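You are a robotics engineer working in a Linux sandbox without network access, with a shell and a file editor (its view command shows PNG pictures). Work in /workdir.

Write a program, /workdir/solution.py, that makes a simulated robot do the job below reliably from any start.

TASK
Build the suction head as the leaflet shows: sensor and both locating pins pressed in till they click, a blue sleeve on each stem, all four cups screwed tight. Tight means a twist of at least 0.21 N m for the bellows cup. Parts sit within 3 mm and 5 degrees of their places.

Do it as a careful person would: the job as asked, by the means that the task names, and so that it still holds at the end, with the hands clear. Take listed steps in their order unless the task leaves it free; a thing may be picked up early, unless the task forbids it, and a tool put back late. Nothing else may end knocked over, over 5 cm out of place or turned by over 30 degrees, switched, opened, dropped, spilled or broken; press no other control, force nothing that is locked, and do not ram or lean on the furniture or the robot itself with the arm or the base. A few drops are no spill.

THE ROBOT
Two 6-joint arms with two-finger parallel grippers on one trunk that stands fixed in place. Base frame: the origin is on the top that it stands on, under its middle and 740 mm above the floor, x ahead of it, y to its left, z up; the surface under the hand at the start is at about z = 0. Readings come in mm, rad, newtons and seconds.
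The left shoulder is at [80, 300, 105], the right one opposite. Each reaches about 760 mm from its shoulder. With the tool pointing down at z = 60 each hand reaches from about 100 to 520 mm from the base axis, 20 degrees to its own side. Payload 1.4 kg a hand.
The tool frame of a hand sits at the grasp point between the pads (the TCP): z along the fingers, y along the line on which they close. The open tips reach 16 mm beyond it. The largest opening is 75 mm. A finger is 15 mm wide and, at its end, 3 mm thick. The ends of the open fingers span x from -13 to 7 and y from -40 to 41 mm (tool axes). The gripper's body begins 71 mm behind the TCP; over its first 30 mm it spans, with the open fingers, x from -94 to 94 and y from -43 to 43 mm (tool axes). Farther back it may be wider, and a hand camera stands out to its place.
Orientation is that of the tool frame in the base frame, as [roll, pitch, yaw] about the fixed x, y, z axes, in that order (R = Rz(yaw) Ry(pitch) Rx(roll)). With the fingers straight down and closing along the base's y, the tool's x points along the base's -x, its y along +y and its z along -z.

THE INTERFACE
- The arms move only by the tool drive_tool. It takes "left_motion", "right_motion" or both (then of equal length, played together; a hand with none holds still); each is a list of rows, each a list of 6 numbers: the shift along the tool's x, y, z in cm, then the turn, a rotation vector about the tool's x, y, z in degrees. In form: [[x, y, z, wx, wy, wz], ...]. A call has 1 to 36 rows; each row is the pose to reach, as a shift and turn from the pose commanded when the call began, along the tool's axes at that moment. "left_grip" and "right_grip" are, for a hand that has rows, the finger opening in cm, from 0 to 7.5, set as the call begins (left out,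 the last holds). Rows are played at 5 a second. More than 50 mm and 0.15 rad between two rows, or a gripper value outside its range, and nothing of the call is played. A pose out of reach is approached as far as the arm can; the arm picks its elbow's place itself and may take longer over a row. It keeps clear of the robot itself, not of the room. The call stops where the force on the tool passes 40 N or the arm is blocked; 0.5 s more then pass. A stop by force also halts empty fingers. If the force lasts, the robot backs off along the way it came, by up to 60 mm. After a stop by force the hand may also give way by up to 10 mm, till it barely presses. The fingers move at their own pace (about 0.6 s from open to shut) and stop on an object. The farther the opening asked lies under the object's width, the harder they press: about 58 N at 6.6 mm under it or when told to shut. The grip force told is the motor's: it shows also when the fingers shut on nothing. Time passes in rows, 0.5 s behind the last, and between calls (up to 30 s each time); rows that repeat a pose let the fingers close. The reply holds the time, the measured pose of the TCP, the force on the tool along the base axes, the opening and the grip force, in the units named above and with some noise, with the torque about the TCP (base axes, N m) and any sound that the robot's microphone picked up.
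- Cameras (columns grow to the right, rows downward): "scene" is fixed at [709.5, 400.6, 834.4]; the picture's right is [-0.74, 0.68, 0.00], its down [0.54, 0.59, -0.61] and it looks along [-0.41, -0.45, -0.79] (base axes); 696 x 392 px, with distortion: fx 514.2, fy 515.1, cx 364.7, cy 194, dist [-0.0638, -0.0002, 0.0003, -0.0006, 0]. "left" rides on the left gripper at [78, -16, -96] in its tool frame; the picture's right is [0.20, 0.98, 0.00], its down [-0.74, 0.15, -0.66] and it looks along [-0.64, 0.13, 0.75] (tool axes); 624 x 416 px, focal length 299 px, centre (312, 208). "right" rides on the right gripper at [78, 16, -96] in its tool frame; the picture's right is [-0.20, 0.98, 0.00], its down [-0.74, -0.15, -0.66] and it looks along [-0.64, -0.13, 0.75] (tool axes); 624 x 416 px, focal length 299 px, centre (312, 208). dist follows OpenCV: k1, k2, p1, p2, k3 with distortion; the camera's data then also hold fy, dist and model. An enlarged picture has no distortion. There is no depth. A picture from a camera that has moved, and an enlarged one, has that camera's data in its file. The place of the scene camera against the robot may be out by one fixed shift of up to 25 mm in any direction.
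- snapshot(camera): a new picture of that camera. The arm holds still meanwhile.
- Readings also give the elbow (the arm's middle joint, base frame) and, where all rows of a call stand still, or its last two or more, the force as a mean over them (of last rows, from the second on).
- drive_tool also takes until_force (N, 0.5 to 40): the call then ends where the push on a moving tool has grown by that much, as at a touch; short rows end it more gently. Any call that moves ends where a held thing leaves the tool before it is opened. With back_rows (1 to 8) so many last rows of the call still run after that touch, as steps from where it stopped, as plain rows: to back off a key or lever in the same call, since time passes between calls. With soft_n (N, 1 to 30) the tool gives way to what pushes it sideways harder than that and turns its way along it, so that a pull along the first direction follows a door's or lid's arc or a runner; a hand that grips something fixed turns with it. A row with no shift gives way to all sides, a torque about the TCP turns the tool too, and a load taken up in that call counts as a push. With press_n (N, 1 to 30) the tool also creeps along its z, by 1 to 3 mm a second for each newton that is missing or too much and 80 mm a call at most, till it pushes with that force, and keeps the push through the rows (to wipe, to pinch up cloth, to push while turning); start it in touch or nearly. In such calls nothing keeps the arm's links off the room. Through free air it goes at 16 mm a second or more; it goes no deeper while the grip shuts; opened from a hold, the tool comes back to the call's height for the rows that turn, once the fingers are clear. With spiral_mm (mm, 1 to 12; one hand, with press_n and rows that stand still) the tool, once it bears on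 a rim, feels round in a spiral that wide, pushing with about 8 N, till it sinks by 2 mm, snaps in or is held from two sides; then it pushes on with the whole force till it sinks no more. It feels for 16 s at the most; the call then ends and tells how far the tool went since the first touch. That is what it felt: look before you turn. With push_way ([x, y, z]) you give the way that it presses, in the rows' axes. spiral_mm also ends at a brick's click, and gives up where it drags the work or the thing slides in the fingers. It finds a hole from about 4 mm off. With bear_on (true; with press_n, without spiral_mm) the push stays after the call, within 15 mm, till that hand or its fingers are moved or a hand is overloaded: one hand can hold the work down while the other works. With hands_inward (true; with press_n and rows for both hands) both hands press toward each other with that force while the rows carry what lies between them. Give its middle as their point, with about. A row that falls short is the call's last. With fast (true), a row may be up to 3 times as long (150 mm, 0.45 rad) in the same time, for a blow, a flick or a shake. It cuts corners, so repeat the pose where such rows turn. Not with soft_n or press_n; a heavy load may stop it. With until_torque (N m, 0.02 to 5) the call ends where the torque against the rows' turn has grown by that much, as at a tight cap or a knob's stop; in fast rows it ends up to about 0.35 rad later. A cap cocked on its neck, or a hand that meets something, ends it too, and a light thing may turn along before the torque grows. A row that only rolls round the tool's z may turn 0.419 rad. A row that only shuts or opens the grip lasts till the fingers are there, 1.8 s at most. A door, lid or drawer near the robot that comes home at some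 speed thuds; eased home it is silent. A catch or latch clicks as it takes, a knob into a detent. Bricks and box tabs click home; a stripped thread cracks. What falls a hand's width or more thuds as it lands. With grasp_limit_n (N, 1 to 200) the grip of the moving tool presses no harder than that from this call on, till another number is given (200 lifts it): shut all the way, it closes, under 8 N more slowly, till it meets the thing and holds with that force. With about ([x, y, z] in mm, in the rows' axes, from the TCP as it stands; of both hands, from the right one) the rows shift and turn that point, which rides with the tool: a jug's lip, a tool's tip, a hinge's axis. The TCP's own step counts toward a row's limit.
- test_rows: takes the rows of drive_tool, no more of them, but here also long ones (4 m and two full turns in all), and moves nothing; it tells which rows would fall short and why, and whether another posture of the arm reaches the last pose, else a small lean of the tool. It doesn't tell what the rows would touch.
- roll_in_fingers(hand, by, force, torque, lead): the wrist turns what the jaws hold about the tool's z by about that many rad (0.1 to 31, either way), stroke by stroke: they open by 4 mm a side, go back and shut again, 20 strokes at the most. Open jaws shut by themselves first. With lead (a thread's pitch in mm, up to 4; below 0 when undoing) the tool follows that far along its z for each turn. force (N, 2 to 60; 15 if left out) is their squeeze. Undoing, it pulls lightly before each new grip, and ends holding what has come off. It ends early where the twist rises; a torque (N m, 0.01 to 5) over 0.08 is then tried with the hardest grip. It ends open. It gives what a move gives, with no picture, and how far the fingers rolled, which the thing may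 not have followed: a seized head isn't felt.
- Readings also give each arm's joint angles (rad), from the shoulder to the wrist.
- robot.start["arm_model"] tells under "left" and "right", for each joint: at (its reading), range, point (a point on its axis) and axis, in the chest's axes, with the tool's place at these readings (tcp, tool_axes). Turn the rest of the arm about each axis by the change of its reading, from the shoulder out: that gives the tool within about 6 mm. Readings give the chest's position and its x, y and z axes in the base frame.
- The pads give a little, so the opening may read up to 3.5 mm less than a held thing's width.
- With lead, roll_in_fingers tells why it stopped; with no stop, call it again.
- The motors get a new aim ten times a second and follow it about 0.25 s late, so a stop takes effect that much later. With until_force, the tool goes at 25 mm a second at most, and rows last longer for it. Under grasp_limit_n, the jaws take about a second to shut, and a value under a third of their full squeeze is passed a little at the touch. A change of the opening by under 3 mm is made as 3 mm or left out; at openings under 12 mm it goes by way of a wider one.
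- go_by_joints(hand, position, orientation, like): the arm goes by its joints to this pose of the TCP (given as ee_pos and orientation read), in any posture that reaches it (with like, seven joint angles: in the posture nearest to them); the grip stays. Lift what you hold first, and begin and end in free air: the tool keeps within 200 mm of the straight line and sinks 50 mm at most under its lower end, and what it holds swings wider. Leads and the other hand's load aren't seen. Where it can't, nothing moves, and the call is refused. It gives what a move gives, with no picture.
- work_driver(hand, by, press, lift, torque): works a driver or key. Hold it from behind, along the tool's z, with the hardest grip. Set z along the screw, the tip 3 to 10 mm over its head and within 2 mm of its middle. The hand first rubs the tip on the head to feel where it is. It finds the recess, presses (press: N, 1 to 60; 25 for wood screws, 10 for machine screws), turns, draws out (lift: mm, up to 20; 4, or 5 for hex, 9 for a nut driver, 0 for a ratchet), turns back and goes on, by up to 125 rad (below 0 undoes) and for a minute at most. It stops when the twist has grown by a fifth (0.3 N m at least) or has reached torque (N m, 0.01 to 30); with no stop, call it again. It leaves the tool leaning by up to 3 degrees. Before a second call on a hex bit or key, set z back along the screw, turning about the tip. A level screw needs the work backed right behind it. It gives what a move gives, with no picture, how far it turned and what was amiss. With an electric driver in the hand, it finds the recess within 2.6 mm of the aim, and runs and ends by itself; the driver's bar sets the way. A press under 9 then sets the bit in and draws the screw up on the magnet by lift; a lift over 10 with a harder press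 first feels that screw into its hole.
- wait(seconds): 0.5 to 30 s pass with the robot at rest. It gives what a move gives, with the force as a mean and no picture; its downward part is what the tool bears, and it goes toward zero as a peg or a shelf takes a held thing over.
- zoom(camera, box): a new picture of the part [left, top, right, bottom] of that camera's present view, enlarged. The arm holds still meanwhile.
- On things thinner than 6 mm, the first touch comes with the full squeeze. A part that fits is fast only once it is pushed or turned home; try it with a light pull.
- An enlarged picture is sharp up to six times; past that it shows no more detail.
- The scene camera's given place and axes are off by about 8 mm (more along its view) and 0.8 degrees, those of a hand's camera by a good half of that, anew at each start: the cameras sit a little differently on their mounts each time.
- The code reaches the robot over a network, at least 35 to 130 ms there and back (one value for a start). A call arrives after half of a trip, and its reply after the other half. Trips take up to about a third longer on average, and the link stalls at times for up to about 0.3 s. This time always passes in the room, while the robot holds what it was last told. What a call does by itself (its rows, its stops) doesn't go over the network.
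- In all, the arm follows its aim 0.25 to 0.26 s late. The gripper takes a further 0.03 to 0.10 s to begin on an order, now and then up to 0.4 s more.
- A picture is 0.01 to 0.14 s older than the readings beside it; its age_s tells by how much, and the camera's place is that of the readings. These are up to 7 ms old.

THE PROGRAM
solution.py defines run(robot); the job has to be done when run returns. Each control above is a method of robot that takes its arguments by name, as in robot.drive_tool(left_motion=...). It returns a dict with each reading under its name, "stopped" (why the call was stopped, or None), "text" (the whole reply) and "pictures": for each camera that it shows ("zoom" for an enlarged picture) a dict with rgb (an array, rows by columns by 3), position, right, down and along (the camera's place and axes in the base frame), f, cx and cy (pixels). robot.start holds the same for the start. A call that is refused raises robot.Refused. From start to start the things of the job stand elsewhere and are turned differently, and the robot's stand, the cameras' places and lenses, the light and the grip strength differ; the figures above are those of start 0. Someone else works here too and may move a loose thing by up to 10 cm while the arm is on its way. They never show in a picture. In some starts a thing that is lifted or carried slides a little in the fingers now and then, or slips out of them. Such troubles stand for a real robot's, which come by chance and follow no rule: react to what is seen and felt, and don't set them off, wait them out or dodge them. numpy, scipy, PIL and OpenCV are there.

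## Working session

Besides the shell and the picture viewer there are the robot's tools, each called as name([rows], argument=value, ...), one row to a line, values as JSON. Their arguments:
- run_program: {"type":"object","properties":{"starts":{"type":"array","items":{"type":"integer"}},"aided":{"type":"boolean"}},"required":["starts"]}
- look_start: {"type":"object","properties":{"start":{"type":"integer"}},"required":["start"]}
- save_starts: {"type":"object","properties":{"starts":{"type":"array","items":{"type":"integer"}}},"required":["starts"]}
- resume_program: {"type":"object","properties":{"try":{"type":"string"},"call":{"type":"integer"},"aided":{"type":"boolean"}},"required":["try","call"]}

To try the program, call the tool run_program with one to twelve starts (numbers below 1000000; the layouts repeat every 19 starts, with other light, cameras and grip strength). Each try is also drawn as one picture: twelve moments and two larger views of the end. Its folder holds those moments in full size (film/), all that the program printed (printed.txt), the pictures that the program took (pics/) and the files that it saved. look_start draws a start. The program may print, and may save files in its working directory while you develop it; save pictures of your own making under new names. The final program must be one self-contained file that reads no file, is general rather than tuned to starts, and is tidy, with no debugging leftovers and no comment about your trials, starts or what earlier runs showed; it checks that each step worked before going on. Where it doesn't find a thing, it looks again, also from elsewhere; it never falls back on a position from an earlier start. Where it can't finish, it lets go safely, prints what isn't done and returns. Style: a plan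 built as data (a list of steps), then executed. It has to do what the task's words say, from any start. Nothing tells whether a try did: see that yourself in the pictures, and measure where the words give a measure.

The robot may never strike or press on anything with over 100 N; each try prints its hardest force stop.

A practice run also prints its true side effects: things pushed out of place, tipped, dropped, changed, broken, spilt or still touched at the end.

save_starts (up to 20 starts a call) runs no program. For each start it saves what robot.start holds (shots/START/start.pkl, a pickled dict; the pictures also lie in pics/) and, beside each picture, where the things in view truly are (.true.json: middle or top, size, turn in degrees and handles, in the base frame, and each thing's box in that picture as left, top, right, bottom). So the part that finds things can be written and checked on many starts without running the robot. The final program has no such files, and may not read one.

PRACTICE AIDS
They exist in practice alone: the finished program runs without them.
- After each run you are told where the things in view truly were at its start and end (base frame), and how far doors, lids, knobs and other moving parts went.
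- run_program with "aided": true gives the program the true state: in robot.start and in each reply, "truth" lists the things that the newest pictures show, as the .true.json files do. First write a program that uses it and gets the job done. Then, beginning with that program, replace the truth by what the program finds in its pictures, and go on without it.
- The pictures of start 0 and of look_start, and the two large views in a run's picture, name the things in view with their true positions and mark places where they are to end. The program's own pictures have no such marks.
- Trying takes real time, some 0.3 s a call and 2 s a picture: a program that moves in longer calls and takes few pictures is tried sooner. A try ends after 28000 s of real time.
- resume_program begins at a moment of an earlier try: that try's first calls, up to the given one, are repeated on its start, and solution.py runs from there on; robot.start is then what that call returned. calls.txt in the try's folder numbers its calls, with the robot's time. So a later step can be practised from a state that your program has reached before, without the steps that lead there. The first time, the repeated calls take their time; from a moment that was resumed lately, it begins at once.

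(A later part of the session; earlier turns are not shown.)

```bash
cd /workdir && cat src/f_bench.py
```

```text
# ---------------------------------------------------------------- finding things on the bench

class Colours:
    """How much each pixel of a view looks like the mat and like the things on it, 0 to 1."""

    def __init__(self, view):
        self.view = view
        green, blue, light = view.ratio(1, 0), view.ratio(2, 1), np.log(view.smooth + 8)
        mat = (green > 0.2) & (blue < 0.25)
        mat = mat if mat.mean() > 0.01 else green >= np.median(green)
        green = green / max(np.median(green[mat]), 0.25)
        blue, light = blue - np.median(blue[mat]), light - np.median(light[mat], 0)
        dim = np.clip(-light[..., 2] / 0.2 - 1.5, 0, 1)
        self.blue = np.clip((blue - 0.12 - 0.2 * dim) / 0.15, 0, 1)
        self.mat = np.clip((green - 0.3) / 0.3, 0, 1) * (1 - self.blue)
        self.orange = view.orange()
        plain = (1 - self.mat) * (1 - self.blue) * (1 - self.orange)
        self.pale = plain * np.clip(light[..., 0] / 0.4 - 1, 0, 1)
        self.dark = plain * np.clip(-light[..., 1] / 0.3, 0, 1)

    def shown(self, feature):
        """The feature where nothing known stands in the way, else 0."""
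        return feature * (self.view.blocked == 0)

    # A mark is (feature, points of a thing, weight): what the picture has to show at these points.

    def plate_marks(self):
        return [(self.shown(self.orange - self.pale - self.mat), patch(88, 54, PLATE_TOP, 13), 1.0),
                (self.shown(self.orange), patch(102, 68, PLATE_TOP - 6, 9, rim=True), -0.6)]

    def leaflet_marks(self):
        points = patch(200, 138, 0, 17)
        tint = sum(depth * ((np.abs(points[:, 0] - u) < width / 2) & (np.abs(points[:, 1] - v) < height / 2))
                   for u, v, width, height, depth in DRAWINGS)
        sheet, mat = apply(SHEET, points).round(3), self.shown(self.mat)
        return [(self.shown(self.orange), sheet, 6 * (tint - 0.25)), (mat, sheet, -2.0),
                (mat, patch(200, 0, 0, 20) + (0, -108, 0), 0.15)]

    def holder_marks(self, with_sensor):
        cap = ring(3, HOLDER_TOP - HOLDER_DEPTH + SENSOR.height - 1, 3)[0]
        return [(self.shown(self.pale - self.mat), patch(76, 24, HOLDER_TOP, 9), 1.0),
                (self.shown(self.pale - 0.3 * self.mat), patch(92, 40, HOLDER_TOP - 8, 9, rim=True), -0.8),
                (self.shown(self.orange) - 0.7, cap, 0.4 * with_sensor)]

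    def part_marks(self, kind):
        if kind is SLEEVES:
            body = np.vstack([ring(7, z, 5)[0] for z in (3, 11, 20)])
            return [(self.shown(self.blue - self.mat), body, 1.0), (self.blue, ring(32, 11, 10)[0], -1.0)]
        body = np.vstack([ring(r, z, 6)[0] for r, z in ((8, 20), (8, 28), (11, 36), (4, 36))])
        around = np.vstack([ring(r, 22, 12)[0] for r in (36, 44)])
        return [(self.shown(self.dark - self.mat), body, 1.0), (0.3 * self.mat - 3 * self.dark, around, 1.0)]


def patch(half_x, half_y, z, step, rim=False):
    """Points that fill a level rectangle, or only its rim."""
    xs, ys = (np.linspace(-half, half, 1 + int(2 * half / step)) for half in (half_x, half_y))
    return np.array([(x, y, z) for x in xs for y in ys if not rim or abs(x) == half_x or abs(y) == half_y])


def placings(view, marks, middle, span, step, yaws):
    """A thing's scores at the flat poses round the middle, as [yaw, x, y], and the steps in x and y."""
    border = int(max(norm(points[:, :2]).max() for _, points, _ in marks) / step) + 1
    steps = np.arange(-int(span / step) - border, int(span / step) + border + 1) * step
    ground = np.stack(np.meshgrid(middle[0] + steps, middle[1] + steps, 0, indexing="ij"), -1)[:, :, 0]
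    size = len(steps) - 2 * border
    scores = np.zeros((len(yaws), size, size), np.float32)
    for feature, points, weight in marks:
        weights = np.broadcast_to(np.float32(weight / len(points)), len(points))
        for z in np.unique(points[:, 2]):
            level, chosen = view.read(feature, ground + UP * z), points[:, 2] == z
            for score, yaw in zip(scores, yaws):
                cells = np.rint(points[chosen] @ turn("z", yaw).T / step).astype(int) + border
                for (i, j, _), share in zip(cells, weights[chosen]):
                    score += share * level[i:i + size, j:j + size]
    return scores, steps[border:-border]


def best_placing(view, marks, middle, span, step, yaws):
    """The flat pose that scores best, refined on a finer grid, and its score."""
    for _ in range(2):
        scores, steps = placings(view, marks, middle, span, step, yaws)
        k, i, j = np.unravel_index(scores.argmax(), scores.shape)
        middle, yaw = (middle[0] + steps[i], middle[1] + steps[j]), yaws[k]
        span, step, yaws = 2 * step, step / 3, yaw + np.linspace(-6, 6, 9) * DEG
    return flat_pose(*middle, yaw), float(scores.max())


def guesses(view, marks, step, degrees):
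    """A thing's best placings ahead of the robot, one for every 30 degrees by which it may be turned."""
    return [best_placing(view, marks, (350, 0), 480, step, yaws)
            for yaws in np.arange(0, degrees, 6).reshape(-1, 5) * DEG]


def overlooks(view, point):
    """Whether the view looks down on the point steeply enough to place things there."""
    return unit(view.camera[:3, 3] - point)[..., 2] > 0.35


def score_at(view, marks, place):
    return sum(np.mean(view.read(feature, apply(place, points)) * weight) for feature, points, weight in marks)


def peaks(view, marks, middle, span, least):
    """The places of a round thing that score above the least, with their scores, best first."""
    scores, steps = placings(view, marks, middle, span, 3.0, [0.0])
    scores, found = cv2.GaussianBlur(scores[0], (0, 0), 0.8), []
    while scores.max() > least:
        i, j = np.unravel_index(scores.argmax(), scores.shape)
        found.append((np.array([middle[0] + steps[i], middle[1] + steps[j], 0.0]), float(scores.max())))
        cv2.circle(scores, (int(j), int(i)), 8, 0.0, -1)
    return found


# ---------------------------------------------------------------- what is known of the bench

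@dataclass(eq=False)
class Part:
    """A part that is not yet built in. It rests on the spot, which is off by up to doubt.

    It keeps the headings from which it was tried in vain, and the arms that cannot get at it.
    """
    kind: Kind
    spot: np.ndarray
    doubt: float
    heading: float = 0.0
    tip: float = 0.0
    slot: float = None
    tried: tuple = ()
    barred: tuple = ()

    @property
    def place(self):
        return self.kind.resting(self.spot, self.heading, self.tip)

    @property
    def middle(self):
        return apply(self.place, UP * self.kind.shape.height / 2)

    @property
    def top(self):
        return 2 * self.middle[2] - self.spot[2]

    @property
    def lying(self):
        return np.sin(self.tip) > 0.5

    @property
    def footing(self):
        """The spot, at the true height of what the part rests on."""
        return np.r_[self.spot[:2], min((0, HOLDER_TOP, PLATE_TOP), key=lambda level: abs(level - self.spot[2]))]

    def hull(self):
        return apply(self.place, self.kind.shape.hull())


class Bench:
    """The plate (the pose of its top), the leaflet, the holder and the parts, as last seen."""

    def __init__(self):
        self.plate = self.leaflet = self.holder = None
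        self.plate_guesses, self.leaflet_guesses, self.holder_missed = [], [], True
        self.parts, self.built, self.walls = [], {}, []
        self.ground = [base[:2] for base in BASES.values()]
        self.doubt = 30.0

    def fixtures(self):
        """The turned things on the plate, in its frame."""
        return ([(STEM, pose((*seat, 0))) for seat in STEM_PLACES if (CUPS, seat) not in self.built]
                + [(kind.shape, pose((*seat, height))) for (kind, seat), height in self.built.items()])

    def screens(self, frame, without):
        """What may hide a part from a camera, as shapes with their poses in the frame."""
        body = [(PLATE_BLOCK, np.eye(4)), (FLANGE, pose(-UP * PLATE_TOP))]
        things = [(shape, self.plate @ place) for shape, place in body + self.fixtures()]
        things += [(part.kind.shape, part.place) for part in self.parts if part not in without]
        return [(shape, inverse(frame) @ place) for shape, place in things if norm((place - frame)[:3, 3]) < 250]

    def parts_of(self, kind):
        return [part for part in self.parts if part.kind is kind]

    def lacks(self, kind):
        """Whether fewer parts of this kind are known than the job takes."""
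        return len(self.parts_of(kind)) + sum(built is kind for built, _ in self.built) < kind.count

    def in_empty_slots(self, kind):
        """Parts of this kind as they would stand in those of the holder's slots that are thought empty."""
        filled = [part.slot for part in self.parts]
        return [Part(kind, apply(self.holder, (slot, 0, -HOLDER_DEPTH)), 4.0, slot=slot)
                for fitting, slot in HOLDER_SLOTS if fitting is kind and slot not in filled and self.holder is not None]

    def set_holder(self, place, doubt):
        if self.holder is None:
            self.parts += [Part(kind, place[:3, 3], doubt, slot=slot) for kind, slot in HOLDER_SLOTS]
        elif place[:3, 0] @ self.holder[:3, 0] < 0:
            place = place @ flat_pose(0, 0, np.pi)
        self.holder, self.holder_missed = place, False
        for part in self.parts:
            if part.slot is not None:
                part.spot, part.doubt = apply(place, (part.slot, 0, -HOLDER_DEPTH)), doubt

    def find_plate(self, view):
        """Finds the plate and the leaflet that faces it, in this view or in earlier ones.

        Returns how plainly the two show, 0 to 1.
        """
        colours, pairs = Colours(view), []
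        self.plate_guesses += guesses(view, colours.plate_marks(), 9, 180)
        self.leaflet_guesses += guesses(view, colours.leaflet_marks(), 12, 360)
        for (plate, score), (leaflet, leaflet_score) in itertools.product(self.plate_guesses, self.leaflet_guesses):
            (along, _, _, aside), (_, _, _, behind) = (inverse(leaflet) @ plate)[:2]
            facing = abs(along) > 0.9 and abs(aside) < 300 and 150 < -behind < 400
            pairs.append(((score, facing * leaflet_score / 0.6), plate @ flat_pose(0, 0, np.pi * (along < 0)), leaflet))
        scores, plate, self.leaflet = max(pairs, key=lambda pair: sum(pair[0]))
        self.plate = shifted(plate, UP * PLATE_TOP)
        self.scores = scores  #DEV
        log('found', *scores, self.plate[:2, 3], bearing(self.plate[:, 0]) / DEG, self.leaflet[:2, 3], bearing(self.leaflet[:, 0]) / DEG)  #DEV
        return min(scores)

    def set_walls(self, balls):
        """Takes walls to stand behind the leaflet and at the bench's end, but beyond these balls."""
        along, back = self.plate[:3, :2].T
        nearest = [(back, back @ self.leaflet[:3, 3] + 100), (along, along @ self.plate[:3, 3] + 630)]
        self.walls = [(way, max(far, (balls[:, :3] @ way + balls[:, 3]).max() + 12)) for way, far in nearest]

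    def block_plate(self, view):
        view.block(apply(self.plate, np.vstack([PLATE.corners, PLATE.corners - UP * 22])))
        for side in (-1, 1):
            view.block(apply(self.plate, FITTING * (side, 1, 1)))
        for shape, place in self.fixtures():
            view.block(apply(self.plate @ place, shape.hull()))

    def follow_leaflet(self, view):
        """Measures the leaflet's place if a view shows its edges; one farther off has to fit plainly better."""
        def fitted(place, reach):
            return find_edges([view], LEAFLET, lambda x: inverse(view.camera) @ place @ flat_pose(*x), np.zeros(3),
                              np.array([reach, reach, reach / 250]), grid((reach, 3), (reach, 3), (reach / 200, 0.015)))

        self.block_plate(view)
        rough = self.followed(view, Colours(view).leaflet_marks(), self.leaflet, 12, 0.3, 0.03)
        near, far = fitted(self.leaflet, 3), max(fitted(self.leaflet, 30), fitted(rough, 30), key=lambda f: f.count)
        fit = far if far.count > 1.2 * near.count else near
        if fit.share > 0.62 and fit.count > 180:
            self.leaflet = view.camera @ fit.place
        self.last_fit = fit  #DEV
        log('leaflet', fit.share, self.leaflet[:2, 3], bearing(self.leaflet[:, 0]) / DEG, fit.count, show=([view], LEAFLET, fit))  #DEV

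    def survey(self, view, doubt):
        """Takes in what a view shows of the holder and the parts."""
        colours = Colours(view)
        self.block_plate(view)
        view.block(apply(self.leaflet, LEAFLET_CORNERS * (1.04, 1.08, 1.02)))
        self.survey_holder(view, colours, doubt)
        self.block_parts(view, [part for part in self.parts if part.kind in (SENSORS, PINS) or part.tip])
        for kind, least in ((SLEEVES, 0.4), (CUPS, 0.7)):
            self.survey_parts(view, colours, kind, least, doubt)

    @staticmethod
    def followed(view, marks, place, step, least, gain):
        """The place of a thing that may have been moved: a new one only if that fits plainly better."""
        yaws = bearing(place[:, 0]) + np.arange(-42, 43, 6) * DEG
        found, score = best_placing(view, marks, place[:2, 3], 130, step, yaws)
        return found if score > max(least, score_at(view, marks, place) + gain) else place

    def survey_holder(self, view, colours, doubt):
        marks = colours.holder_marks(self.holder is None or any(part.slot == 0 for part in self.parts))
        if self.holder_missed:
            place, score = best_placing(view, marks, self.plate[:2, 3], 450, 6, np.arange(0, 180, 7.5) * DEG)
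            if score < 0.42 or not self.is_on_table(place[:3, 3], beside_holder=False):
                return
            self.set_holder(shifted(place, UP * HOLDER_TOP), doubt)
        known = flat_pose(*self.holder[:2, 3], bearing(self.holder[:, 0]))
        place = self.followed(view, marks, known, 6, 0.42, 0.15)
        if place is not known:
            self.set_holder(shifted(place, UP * HOLDER_TOP), doubt)
        view.block(apply(self.holder, HOLDER.hull() * 1.05))

    def block_parts(self, view, parts):
        for part in parts:
            view.block(apply(part.place, part.kind.shape.hull() * (1.4, 1.4, 1.05)))

    def is_on_table(self, position, beside_holder=True):
        """Whether a loose part can stand there: ahead of the robot, beside its feet, and not far from the plate."""
        x, y, _ = apply(inverse(self.plate), position)
        on_foot = norm(position[:2]) < 58 or abs(position[0] - 60) < 44 and abs(abs(position[1]) - 300) < 108
        taken = [(self.plate, (50, 50)), (self.leaflet, (205, 90))]
        if beside_holder and not self.holder_missed:
            taken.append((self.holder, HOLDER.half + 6))
        covered = any((np.abs(apply(inverse(at), position)[:2]) < half).all() for at, half in taken)
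        return position[0] > -60 and not on_foot and not covered and abs(x) < 480 and -340 < y < 300

    def survey_parts(self, view, colours, kind, least, doubt):
        seen = []
        for position, _ in peaks(view, colours.part_marks(kind), self.plate[:2, 3], 540, least):
            if not overlooks(view, position + UP * kind.shape.height) or not self.is_on_table(position):
                continue
            known = [(norm((p.middle - position)[:2]), p) for p in self.parts_of(kind) if p not in seen]
            gap, part = min(known, key=lambda pair: pair[0], default=(np.inf, None))
            if gap > 32:
                part = Part(kind, position, doubt)
                self.parts.append(part)
            elif not part.tip and (doubt < part.doubt or gap > 2.5 * doubt):
                part.spot, part.doubt = position, doubt
            seen.append(part)
        bare = colours.shown(colours.mat)
        for part in [p for p in self.parts_of(kind) if p not in seen]:
            misplaced = part.doubt >= 5 and not self.is_on_table(part.spot)
            if misplaced or view.read(bare, part.middle + patch(6, 6, 0, 4)).mean() > 0.85:
                self.parts.remove(part)

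    def forget_doubtful(self):
        """Drops the standing sleeves and cups that were never measured closely, so that they are looked for anew."""
        self.parts = [part for part in self.parts if part.doubt < 5 or part.slot is not None or part.tip]

    def table_spots(self):
        """A grid of places where a loose part can be."""
        return np.array([spot for spot in apply(self.plate, patch(480, 320, -PLATE_TOP, 40)) if self.is_on_table(spot)])

    def unknown_things(self, view):
        """Spots on the plate, the holder and the table where the view shows something not known to be there."""
        def blobs(odd, level, middle, span, least):
            marks = [(odd, np.vstack([ring(r, level + 9, 4)[0] for r in (3, 7)]), 1.0),
                     (odd, ring(42, level + 9, 10)[0], -1.5)]
            return [spot + UP * level for spot, _ in peaks(view, marks, middle, span, least)]

        def on_top(slab, place, level, colour):
            odd = colours.shown(1 - colour) * view.covered_by(apply(place, slab.corners * 0.95))
            return [spot for spot in blobs(odd, level, place[:2, 3], 120, 0.3)
                    if (np.abs(apply(inverse(place), spot)[:2]) < slab.half).all()]

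        colours, blocked = Colours(view), view.blocked.copy()
        self.block_parts(view, self.parts)
        for shape, place in self.fixtures():
            view.block(apply(self.plate @ place, shape.hull() * (1.25, 1.25, 1.03)))
        found = on_top(PLATE, self.plate, PLATE_TOP, colours.orange)
        self.block_plate(view)
        view.block(apply(self.leaflet, LEAFLET_CORNERS * (1.02, 1.04, 1.02)))
        if not self.holder_missed:
            if all(part.doubt <= 2 for part in self.parts if part.slot is not None):
                found += on_top(HOLDER, self.holder, HOLDER_TOP, colours.pale)
            view.block(apply(self.holder, HOLDER.hull() * 1.05))
        found += filter(self.is_on_table, blobs(colours.shown(1 - colours.mat), 0, self.plate[:2, 3], 540, 0.4))
        view.blocked = blocked
        return [spot for spot in found if overlooks(view, spot)]

    def recognised(self, view, kind, spot, without=()):
        """The part of this kind that the view shows resting near the spot in whatever way, or None.

        The sensor's two ends are much alike, but its foot is not orange.
        """
        def tried(heading, tip):
            def place_of(x):
                return inverse(view.camera) @ kind.resting(spot + x[:3], heading + x[3], tip)

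            shape = Group([(kind.shape, np.eye(4))], self.screens(kind.resting(spot, heading, tip), without))
            turning = 0.11 if tip == np.pi / 2 else 1e-4
            fit = find_edges([view], shape, place_of, np.zeros(4), np.array([25, 25, 1, turning]),
                             grid((24, 1), (24, 1), 0, (turning, 0.1)), (6, 4, 3, 2), keep=1)
            share = fit.count / max(fit.shown, 0.8 * len(kind.shape.edges(inverse(fit.place)[:3, 3])[0]))
            if kind is SENSORS:
                share -= 0.5 * view.read(orange, apply(view.camera @ fit.place, ring(8, 4, 3)[0])).mean()
            tried.log.append((share, fit.count, heading + fit.x[3], tip, shape, fit))  #DEV
            return share, Part(kind, spot + fit.x[:3], 4.0, heading + fit.x[3], tip)

        tried.log = []  #DEV
        orange = view.orange()
        ways = [(0.0, 0.0)] + [(0.0, np.pi)] * (kind is CUPS) + [(k * np.pi / 10, np.pi / 2) for k in range(20)]
        share, part = max((tried(*way) for way in ways), key=lambda pair: pair[0])
        tried.log.sort(key=lambda e: -e[0]); log('recognised', kind.name, spot.round(), part.spot.round(), [(round(float(e[0]), 2), e[1], round(e[2] / DEG), round(e[3] / DEG)) for e in tried.log[:3]], show=([view], *tried.log[0][4:]))  #DEV
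        return part if share > 0.45 else None

    def obstacles(self, without=None):
        """What the arms keep off, but for one part or what stands at one seat."""
        found = Obstacles()
        grow = self.doubt
        found.add_box(self.plate, PLATE.half[0] + grow, PLATE.half[1] + grow, 20)
        found.add_box(self.plate, FITTING[:, 0].max() + grow, 8 + grow, 20)
        found.add_post(self.plate[:3, 3], FLANGE.radius, FLANGE.height)
        for shape, place in self.fixtures():
            top = apply(self.plate @ place, UP * shape.height)
            if tuple(place[:2, 3]) != without:
                found.add_post(top, shape.radius + grow, top[2])
        found.add_block(self.leaflet, [(normal, far + 8 + 0.6 * grow) for normal, far in LEAFLET_FACES])
        for normal, distance in self.walls:
            found.add_block(np.eye(4), [(-normal, -distance)])
        if self.holder is not None:
            found.add_box(self.holder, *HOLDER.half)
        for part in self.parts:
            if part is not without:
                shape = part.kind.shape
                for height in np.linspace(3, shape.height - 3, 5) if part.lying else [0]:
                    found.add_post(apply(part.place, UP * height), shape.radius + part.doubt / 2, part.top)
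        for base in BASES.values():
            found.add_box(pose((base[0], base[1], 50)), 48, 112)
        found.add_post((0, 0), 52, 55)
        found.add_post((0, 0), 46, 125)
        found.balls = MAST[:9]
        return found
```

```bash
cd /workdir && cat src/i_job.py src/k_run.py
```

```text
# ---------------------------------------------------------------- taking parts and setting them down

@dataclass
class Grasp:
    """A way to hold a part where it rests: its pose in the tool's frame, and how it is turned on the bench.

    With a slant, the hand comes in from so far ahead and draws the part out that way.
    """
    arm: Arm
    part: Part
    grip: np.ndarray
    heading: float
    tip: float
    slant: float = 0.0
    opening: float = 0.0
    cost: float = 0.0

    def place(self):
        heading = self.part.heading + np.pi * (self.tip < 0) if self.part.lying else self.heading
        return self.part.kind.resting(self.part.spot, heading, self.tip)

    def aside(self):
        return self.slant * turn("z", self.heading)[:, 0]

    def tool(self, height=0.0):
        """The tool's pose at a height on its way to the part."""
        return shifted(self.place() @ inverse(self.grip), way_up(height, self.aside()))

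    def clear(self):
        """How far the hand has to rise for its fingertips to be over the part."""
        return self.part.top + 6 - apply(self.tool(), (0, 0, Fingers.TIP))[2]

    def path(self):
        """Postures from the grasp up to the one over it from which the part is measured; or None."""
        clear = self.clear()
        over = max(FLOOR + 14 + Fingers.TIP - self.tool()[2, 3], clear + 3)
        return self.arm.column(self.tool(), (0, clear / 2, clear, (clear + over) / 2, over), clear - 2, self.aside())

    def lifts_freely(self, obstacles):
        """Whether the part gets no nearer to anything on its way up than it is where it rests."""
        shape = self.part.kind.shape
        axis = apply(self.place(), np.linspace(0.6 * shape.radius, shape.height - 0.6 * shape.radius, 3)[:, None] * UP)
        ways = np.array([way_up(height, self.aside()) for height in range(0, 72, 4)])
        gaps = obstacles.distance(axis + ways[:, None], 40.0).min(1) - shape.radius
        return gaps.min() > min(gaps[0] - 0.5, 2)


def lean_of(grip):
    return np.arctan2(grip[2, 0], -grip[2, 2])


def tips_to_stand(kind, grip):
    """The angles by which a part held thus may be tipped when it is let go to stand on the table.

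    A sleeve or a cup that is let go a little tipped falls into place.
    """
    balls, tips = hand_balls("left", kind.width + PLAY), [0, 10, -10, 18, -18] if kind in (SLEEVES, CUPS) else [0]
    heights = [apply(kind.resting(np.zeros(3), 0, tip * DEG) @ inverse(grip), balls[:, :3])[:, 2] for tip in tips]
    return [tip * DEG for tip, height in zip(tips, heights) if (height - balls[:, 3]).min() > 1.5]


def strain(gap, posture):
    """How awkward a posture is that keeps this gap."""
    return 12 / max(gap, 0.5) + 10 * max(0.15 - leeway(posture), 0) + 0.15 * abs(posture[5])


def headings_at(arm, position, step):
    """Headings of the hand at a position, in the order in which a screw is turned in."""
    return bearing(position - BASES[arm.hand]) - np.arange(-132, 133, step) * DEG


def attitudes(arm, part, step):
    """The headings from which a part may be taken, each with the angle by which it is tipped that way."""
    if part.lying:
        return [(part.heading, part.tip), (part.heading + np.pi, -part.tip)]
    return [(heading, part.tip) for heading in headings_at(arm, part.spot, step)]


def rated(grasp, obstacles):
    """The grasp with the opening that suits it and its cost, or None if there is no room for it."""
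    arm, part, path = grasp.arm, grasp.part, grasp.path()
    for play in (14, 8) if path is not None else ():
        gap = obstacles.clearance(arm, np.array(path), arm.carried(part.kind.width + play)).min()
        if gap > 1.5 and grasp.lifts_freely(obstacles):
            blind = [not is_in_sight(arm, posture, part.middle, obstacles) for posture in (path[2], path[-1])]
            grasp.cost = strain(gap, path[0]) + 6 / play + 4 * blind[0] + 12 * blind[1] + 0.07 * abs(grasp.slant)
            grasp.opening = part.kind.width + play
            return grasp
    return None


class Handling(Cell):
    """Choosing parts, taking them and setting them down."""

    def seat_path(self, arm, step, grip, heading):
        """Postures with a part held thus at home, over its seat, and well clear of it; or None."""
        kind = step.kind
        tool = pose(apply(self.bench.plate, (*step.seat, kind.home)), turn("z", heading)) @ inverse(grip)
        rise = kind.mouth - kind.home + HOVER + 6
        return arm.column(tool, (0, rise, rise + 22), straight=rise)

    def seat_strains(self, arm, step, grip, headings):
        """How awkward it is at each heading to fit a part held thus; infinite where it can't be done."""
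        kind, obstacles = step.kind, self.obstacles(arm, step.seat)
        foot = apply(self.bench.plate, (*step.seat, kind.mouth + HOVER + 3))
        balls, strains = arm.carried(kind.width + PLAY), []
        for heading in headings:
            path = self.seat_path(arm, step, grip, heading)
            gap = -1 if path is None else obstacles.clearance(arm, np.array(path), balls[balls[:, 3] > 2.5]).min()
            blind = gap > 3 and not is_in_sight(arm, path[1], foot, obstacles)
            strains.append(strain(gap, path[1]) + 2 * blind if gap > 3 else np.inf)
        return np.array(strains)

    def best_heading(self, arm, step, grip, least_steps=0):
        """The cost of fitting a part held thus, the heading to do it at, and how far the hand can turn from it."""
        headings = headings_at(arm, apply(self.bench.plate, (*step.seat, 0)), 8)
        strains = self.seat_strains(arm, step, grip, headings)
        if step.kind is not CUPS:
            return strains.min(), headings[strains.argmin()], 0.0
        spans = [(first, last) for first, last in itertools.product(range(len(headings)), repeat=2)
                 if least_steps <= last - first <= 18]
        costs = [strains[first:last + 1].max() + 30 / max(last - first, 3) for first, last in spans]
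        first, last = spans[int(np.argmin(costs))]
        return min(costs), headings[first], headings[first] - headings[last]

    def fitting_costs(self, step):
        """A function that gives the cost of fitting the step's part with an arm and a lean."""
        @functools.lru_cache(None)
        def cost(arm, lean):
            grip = grip_for(step.kind, lean)
            regrips = 1 if tips_to_stand(step.kind, grip) else 2
            fitting = min(self.best_heading(arm, step, grip)[0], regrips * REGRIP_COST)
            return fitting + 10 * abs(wrapped(lean)) + 4 * (not arm.sightings)

        return cost

    def choices(self, parts, arms, fitting, thorough=False):
        """Grasps on the parts, the best first; they may call for setting the part down.

        A thorough choice has more headings and slanted ways, and leaves out no costly ones.
        """
        options = []
        for arm, part in itertools.product(arms, parts):
            if norm((part.spot - BASES[arm.hand])[:2]) > 720 or arm in part.barred:
                continue
            obstacles = self.obstacles(arm, part)
            slants = (0, 18, -18, 36, -36) if thorough and part.slot is None else (0,)
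            for lean, (heading, tip) in itertools.product(LEANS, attitudes(arm, part, 6 if thorough else 12)):
                least = fitting(arm, lean + tip) + sum(3 + 5 * (np.cos(heading - other) > 0.9) for other in part.tried)
                if thorough or least < min((option.cost for option in options), default=np.inf):
                    grasps = (Grasp(arm, part, grip_for(part.kind, lean + tip), heading, tip, s) for s in slants)
                    for grasp in filter(None, (rated(grasp, obstacles) for grasp in grasps)):
                        grasp.cost += least
                        options.append(grasp)
                        if grasp.cost < least + 3:
                            break
        return sorted(options, key=lambda grasp: grasp.cost)

    def choose(self, step):
        """The best grasp for the step, or None. A part that lies on the plate comes first."""
        parts, fitting = self.bench.parts_of(step.kind), self.fitting_costs(step)
        for group in ([part for part in parts if part.spot[2] > 30], parts):
            options = self.choices(group, self.arms, fitting)
            if not options or options[0].cost > 13:
                options = self.choices(group, self.arms, fitting, thorough=True)
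            if options:
                return options[0]
        return None

    def choose_after_search(self, step):
        """Like choose, after a closer look at the parts whose places are in doubt and a search for lacking ones."""
        for part in self.bench.parts_of(step.kind):
            if part.doubt > 2 and part in self.bench.parts:
                self.confirm(part)
        grasp = self.choose(step)
        while grasp is None and self.find_another(step.kind, self.bench.plate[:3, 3]):
            grasp = self.choose(step)
        return grasp

    def fetch(self, step):
        """The arm that holds a part for the step in a way that lets it be fitted."""
        for _ in range(4):
            if not (self.busy and self.busy.held):
                self.survey_from_above()
                grasp = self.choose(step) or self.choose_after_search(step)
                if grasp is None:
                    self.bench.forget_doubtful()
                    raise Setback(f"no {step.kind.name} is to be found within reach")
                self.take(self.approach(step, grasp))
            if self.best_heading(self.busy, step, self.busy.grip)[0] < np.inf:
                return self.busy
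            self.set_down(self.busy, step)
        raise Setback(f"the {step.kind.name} cannot be held so as to fit it")

    def approach(self, step, grasp):
        """Measures the part from above; returns this grasp, or a better one for the part as it then is known."""
        arm, part, name = grasp.arm, grasp.part, grasp.part.kind.name
        log(name, arm.hand, part.spot.round(), 'lean', round(lean_of(grasp.grip) / DEG), 'tip', round(grasp.tip / DEG), 'slant', grasp.slant, 'heading', round(grasp.heading / DEG), 'cost', grasp.cost)  #DEV
        part.tried += (grasp.heading,)
        try:
            self.calibrate(arm)
        except Setback:
            part.barred += (arm,)
            raise
        self.go(arm, self.free_path(grasp)[-1], grasp.opening)
        if not self.sight_part(arm, part) and not (part in self.bench.parts and self.sight_part(arm, part)):
            if not (part in self.bench.parts and self.confirm(part)):
                self.find_another(part.kind, part.spot)
            raise Setback(f"the {name} is not as it was")
        if self.is_feasible(grasp):
            return grasp
        for grasp in filter(self.is_feasible, self.choices([part], [arm], self.fitting_costs(step), True)[:150]):
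            log('! other grasp', round(lean_of(grasp.grip) / DEG), 'heading', round(grasp.heading / DEG), 'slant', grasp.slant, 'cost', grasp.cost)  #DEV
            self.go(arm, grasp.path()[-1], grasp.opening)
            return grasp
        part.barred += (arm,)
        raise Setback(f"the {arm.hand} hand cannot get at the {name}")

    def is_free(self, grasp):
        arm, path = grasp.arm, grasp.path()
        obstacles = self.obstacles(arm, grasp.part)
        return (path is not None and grasp.lifts_freely(obstacles)
                and obstacles.clearance(arm, np.array(path), arm.carried(grasp.opening)).min() > 0.5)

    def is_feasible(self, grasp):
        """Whether the grasp's path is free, also of the robot's body if the hand is a little off."""
        if not self.is_free(grasp):
            return False
        arm = grasp.arm
        near = [arm.posture_for(shifted(grasp.tool(), 4 * turn("z", k * np.pi / 2)[:, 0] - 3 * UP)) for k in range(4)]
        return arm.is_let_through(grasp.path()[::-1] + [posture for posture in near if posture is not None])

    def free_path(self, grasp):
        """The grasp's path, if it is still free as the bench is known now."""
        if not self.is_free(grasp):
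            raise Setback(f"the way to the {grasp.part.kind.name}'s place is not free")
        return grasp.path()

    def poise(self, grasp):
        """Corrects the hand's place until the open fingers stand just over the part."""
        arm, part = grasp.arm, grasp.part
        arm.follow(self.free_path(grasp)[:1:-1], step=8)
        for attempt in range(5):
            self.free_path(grasp)
            arm.ease_onto(grasp.tool(grasp.clear() - 2))
            if is_in_sight(arm, arm.posture, part.middle, self.obstacles(arm, part)) and not self.sight_part(arm, part):
                raise Setback(f"the {part.kind.name} is no longer under the fingers")
            log('  poised', (arm.tool - grasp.tool(grasp.clear() - 2))[:3, 3])  #DEV
            if norm((grasp.tool(grasp.clear() - 2) - arm.tool)[:2, 3]) < 1.5 + 0.4 * attempt:
                return
        raise Setback(f"the hand does not come to rest over the {part.kind.name}")

    def take(self, grasp):
        """Comes down round the part, grips it and lifts it."""
        arm, part, name = grasp.arm, grasp.part, grasp.part.kind.name
        self.poise(grasp)
        path = self.free_path(grasp)
        try:
            arm.follow([arm.reach(grasp.tool(height)) for height in np.linspace(grasp.clear() - 6, 0, 7)], step=6)
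            log('  down', (arm.tool - grasp.tool())[:3, 3], arm.force)  #DEV
            if 4.5 < (arm.tool - grasp.tool())[2, 3] < 12:
                arm.follow(path[:1], step=3, push=0.5 * (path[0] - arm.posture))
                log('  down', (arm.tool - grasp.tool())[:3, 3], arm.force)  #DEV
            if (arm.tool - grasp.tool())[2, 3] > 6.5:
                raise Setback(f"the fingers do not get down round the {name}")
            arm.set_fingers(0)
            log('  closed', arm.width, arm.force)  #DEV
            if not arm.holds(part.kind):
                arm.set_fingers(grasp.opening)
                raise Setback(f"the fingers did not close on the {name}")
            grip = inverse(arm.tool) @ grasp.place()
            arm.held, arm.grip = part, shifted(grip, (0, -apply(grip, UP * part.kind.hold)[1], 0))
            arm.taken_with = arm.grip
            self.bench.parts.remove(part)
            self.bench.ground.append(part.spot[:2])
        finally:
            if grasp.slant:
                arm.follow(path[1:-1], step=8)
        self.rise(arm)

    def free_spots(self, arm):
        """Places on the table with room round them, those in easy reach of both this arm and the plate first."""
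        bench = self.bench
        fitter = min(BASES.values(), key=lambda base: norm(bench.plate[:3, 3] - base))
        table = cv2.convexHull(np.float32(bench.ground + [bench.plate[:2, 3]] + [p.spot[:2] for p in bench.parts]))
        spots = apply(bench.plate, patch(360, 210, -PLATE_TOP, 40))
        room = self.obstacles(arm).distance(spots + 25 * UP, 110.0)
        inside = np.array([cv2.pointPolygonTest(table, tuple(spot[:2]), True) for spot in spots])
        cost = np.abs(norm(spots - fitter) - 370) + 0.3 * norm(spots - BASES[arm.hand]) - 2 * room
        used = norm(spots[:, None, :2] - bench.ground[-3:]).min(1) < 15
        return [spots[k] for k in cost.argsort() if room[k] > 45 and inside[k] > 0 and not used[k]]

    def ways_to_set_down(self, arm):
        """Gives grasps that set the held part on the table, upright if it can be, the easiest of each spot first."""
        kind, lean, obstacles = arm.held.kind, lean_of(arm.grip), self.obstacles(arm)
        flat = [np.sign(lean) * tip * DEG for tip in (90, 74, 106) if abs(lean) > 40 * DEG]
        for tip, spot in itertools.product(tips_to_stand(kind, arm.grip) + flat, self.free_spots(arm)[:24]):
            options, lying = [], tip in flat
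            for heading in headings_at(arm, spot, 12):
                part = Part(kind, spot, 4.0, heading + np.pi * (tip < 0), lying * np.pi / 2)
                options.append(rated(Grasp(arm, part, arm.grip, heading, tip), obstacles))
            yield from sorted(filter(None, options), key=lambda grasp: grasp.cost)[:None if lying else 1]

    def way_to_set_down(self, arm, step):
        """The first way after which the part can be taken with a better grip for the step, or else the best."""
        fitting, ways = self.fitting_costs(step), []
        wanted = max(fitting(arm, lean_of(arm.grip)) - 8, REGRIP_COST)
        for grasp in filter(self.is_feasible, itertools.islice(self.ways_to_set_down(arm), 150)):
            again = self.choices([grasp.part], self.arms, fitting)
            ways.append((again[0].cost if again else np.inf, grasp))
            if ways[-1][0] < wanted:
                break
        if not ways:
            raise Setback(f"there is no place to set the {step.kind.name} down")
        return min(ways, key=lambda way: way[0])[1]

    def set_down(self, arm, step):
        """Sets the held part on the table, so that it can be taken anew for the step."""
        grasp = self.way_to_set_down(arm, step)
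        log('! set down', grasp.part.spot, 'heading', round(grasp.heading / DEG), 'tip', round(grasp.tip / DEG))  #DEV
        self.go(arm, grasp.path()[-1])
        views = self.hand_views(arm, apply(arm.tool @ arm.grip, arm.held.kind.shape.hull()), 35)
        self.survey_by_hand(arm, views[0])
        self.sight_grip(arm, views)
        grasp.grip = arm.grip
        self.free_path(grasp)
        goal = pose(grasp.place()[:3, 3])
        with suppress(Stop):  # a part that hangs lower than is known touches down early
            arm.ease_onto(grasp.tool(8))
            self.lower(arm, goal, 0.5, force=2.5)
        if arm.is_empty or self.depth(arm, goal) < -8 and arm.force[2] < 5:
            raise Setback(f"the {grasp.part.kind.name} does not get down to the table")
        self.let_go(arm, grasp.part.kind)
        self.bench.parts.append(grasp.part)
        self.rise(arm)

    def depth(self, arm, mouth):
        """How far the foot of the held part is under a pose."""
        return -(inverse(mouth) @ arm.tool @ arm.grip)[2, 3]

    def lower(self, arm, mouth, depth, force=0.0, aside=np.zeros(3)):
        """Leads the part's foot so deep under the pose and so far aside, and bears on it with a force."""
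        down = -mouth[:3, 2]
        way = down * (depth - self.depth(arm, mouth)) + aside
        path = [arm.reach(shifted(arm.tool, way * share)) for share in np.linspace(0, 1, 2 + int(norm(way) / 6))[1:]]
        arm.follow(path, step=3, push=arm.lead_for(arm.grip[:3, 3], down * force + 1.5 * unit(aside)))
        log('  lowered', depth, force, (inverse(mouth) @ arm.tool @ arm.grip)[:3, 3], (inverse(mouth) @ arm.tool @ arm.grip)[:2, 2] / DEG, arm.force, arm.heard)  #DEV

    def let_go(self, arm, kind):
        arm.relax()
        arm.set_fingers(kind.width + PLAY)
        arm.held = None


# ---------------------------------------------------------------- the plan

@dataclass(frozen=True)
class Step:
    """What to do, with which kind of part, and where on the plate."""
    words: str
    action: object
    kind: Kind = None
    seat: tuple = None

    @property
    def key(self):
        return self.kind, self.seat


PLAN = ([Step("find the plate and the parts", Job.prepare),
         Step("press the sensor in", Job.press_in, SENSORS, (0, 0))]
        + [Step(f"press locating pin {n} in", Job.press_in, PINS, seat) for n, seat in enumerate(PIN_PLACES, 1)]
        + [Step(f"slide sleeve {n} on", Job.slide_on, SLEEVES, seat) for n, seat in enumerate(STEM_PLACES, 1)]
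        + [Step(f"screw cup {n} tight", Job.screw_on, CUPS, seat) for n, seat in enumerate(STEM_PLACES, 1)])


def run(robot):
    job, undone = Job(robot), list(PLAN)
    try:
        while undone:
            job.carry_out(undone[0])
            undone.pop(0)
    except Exception as fault:  # whatever ends the work, the hand still has to let go and get clear
        print(f"Stopped: {fault}. Not done: {', '.join(step.words for step in undone)}.")
    for _ in range(3):
        try:
            job.finish(*undone[:1])
            break
        except (Setback, robot.Refused) as setback:
            print(f"The hand is not clear yet: {setback}.")
    if not undone:
        print("The suction head is built.")
```

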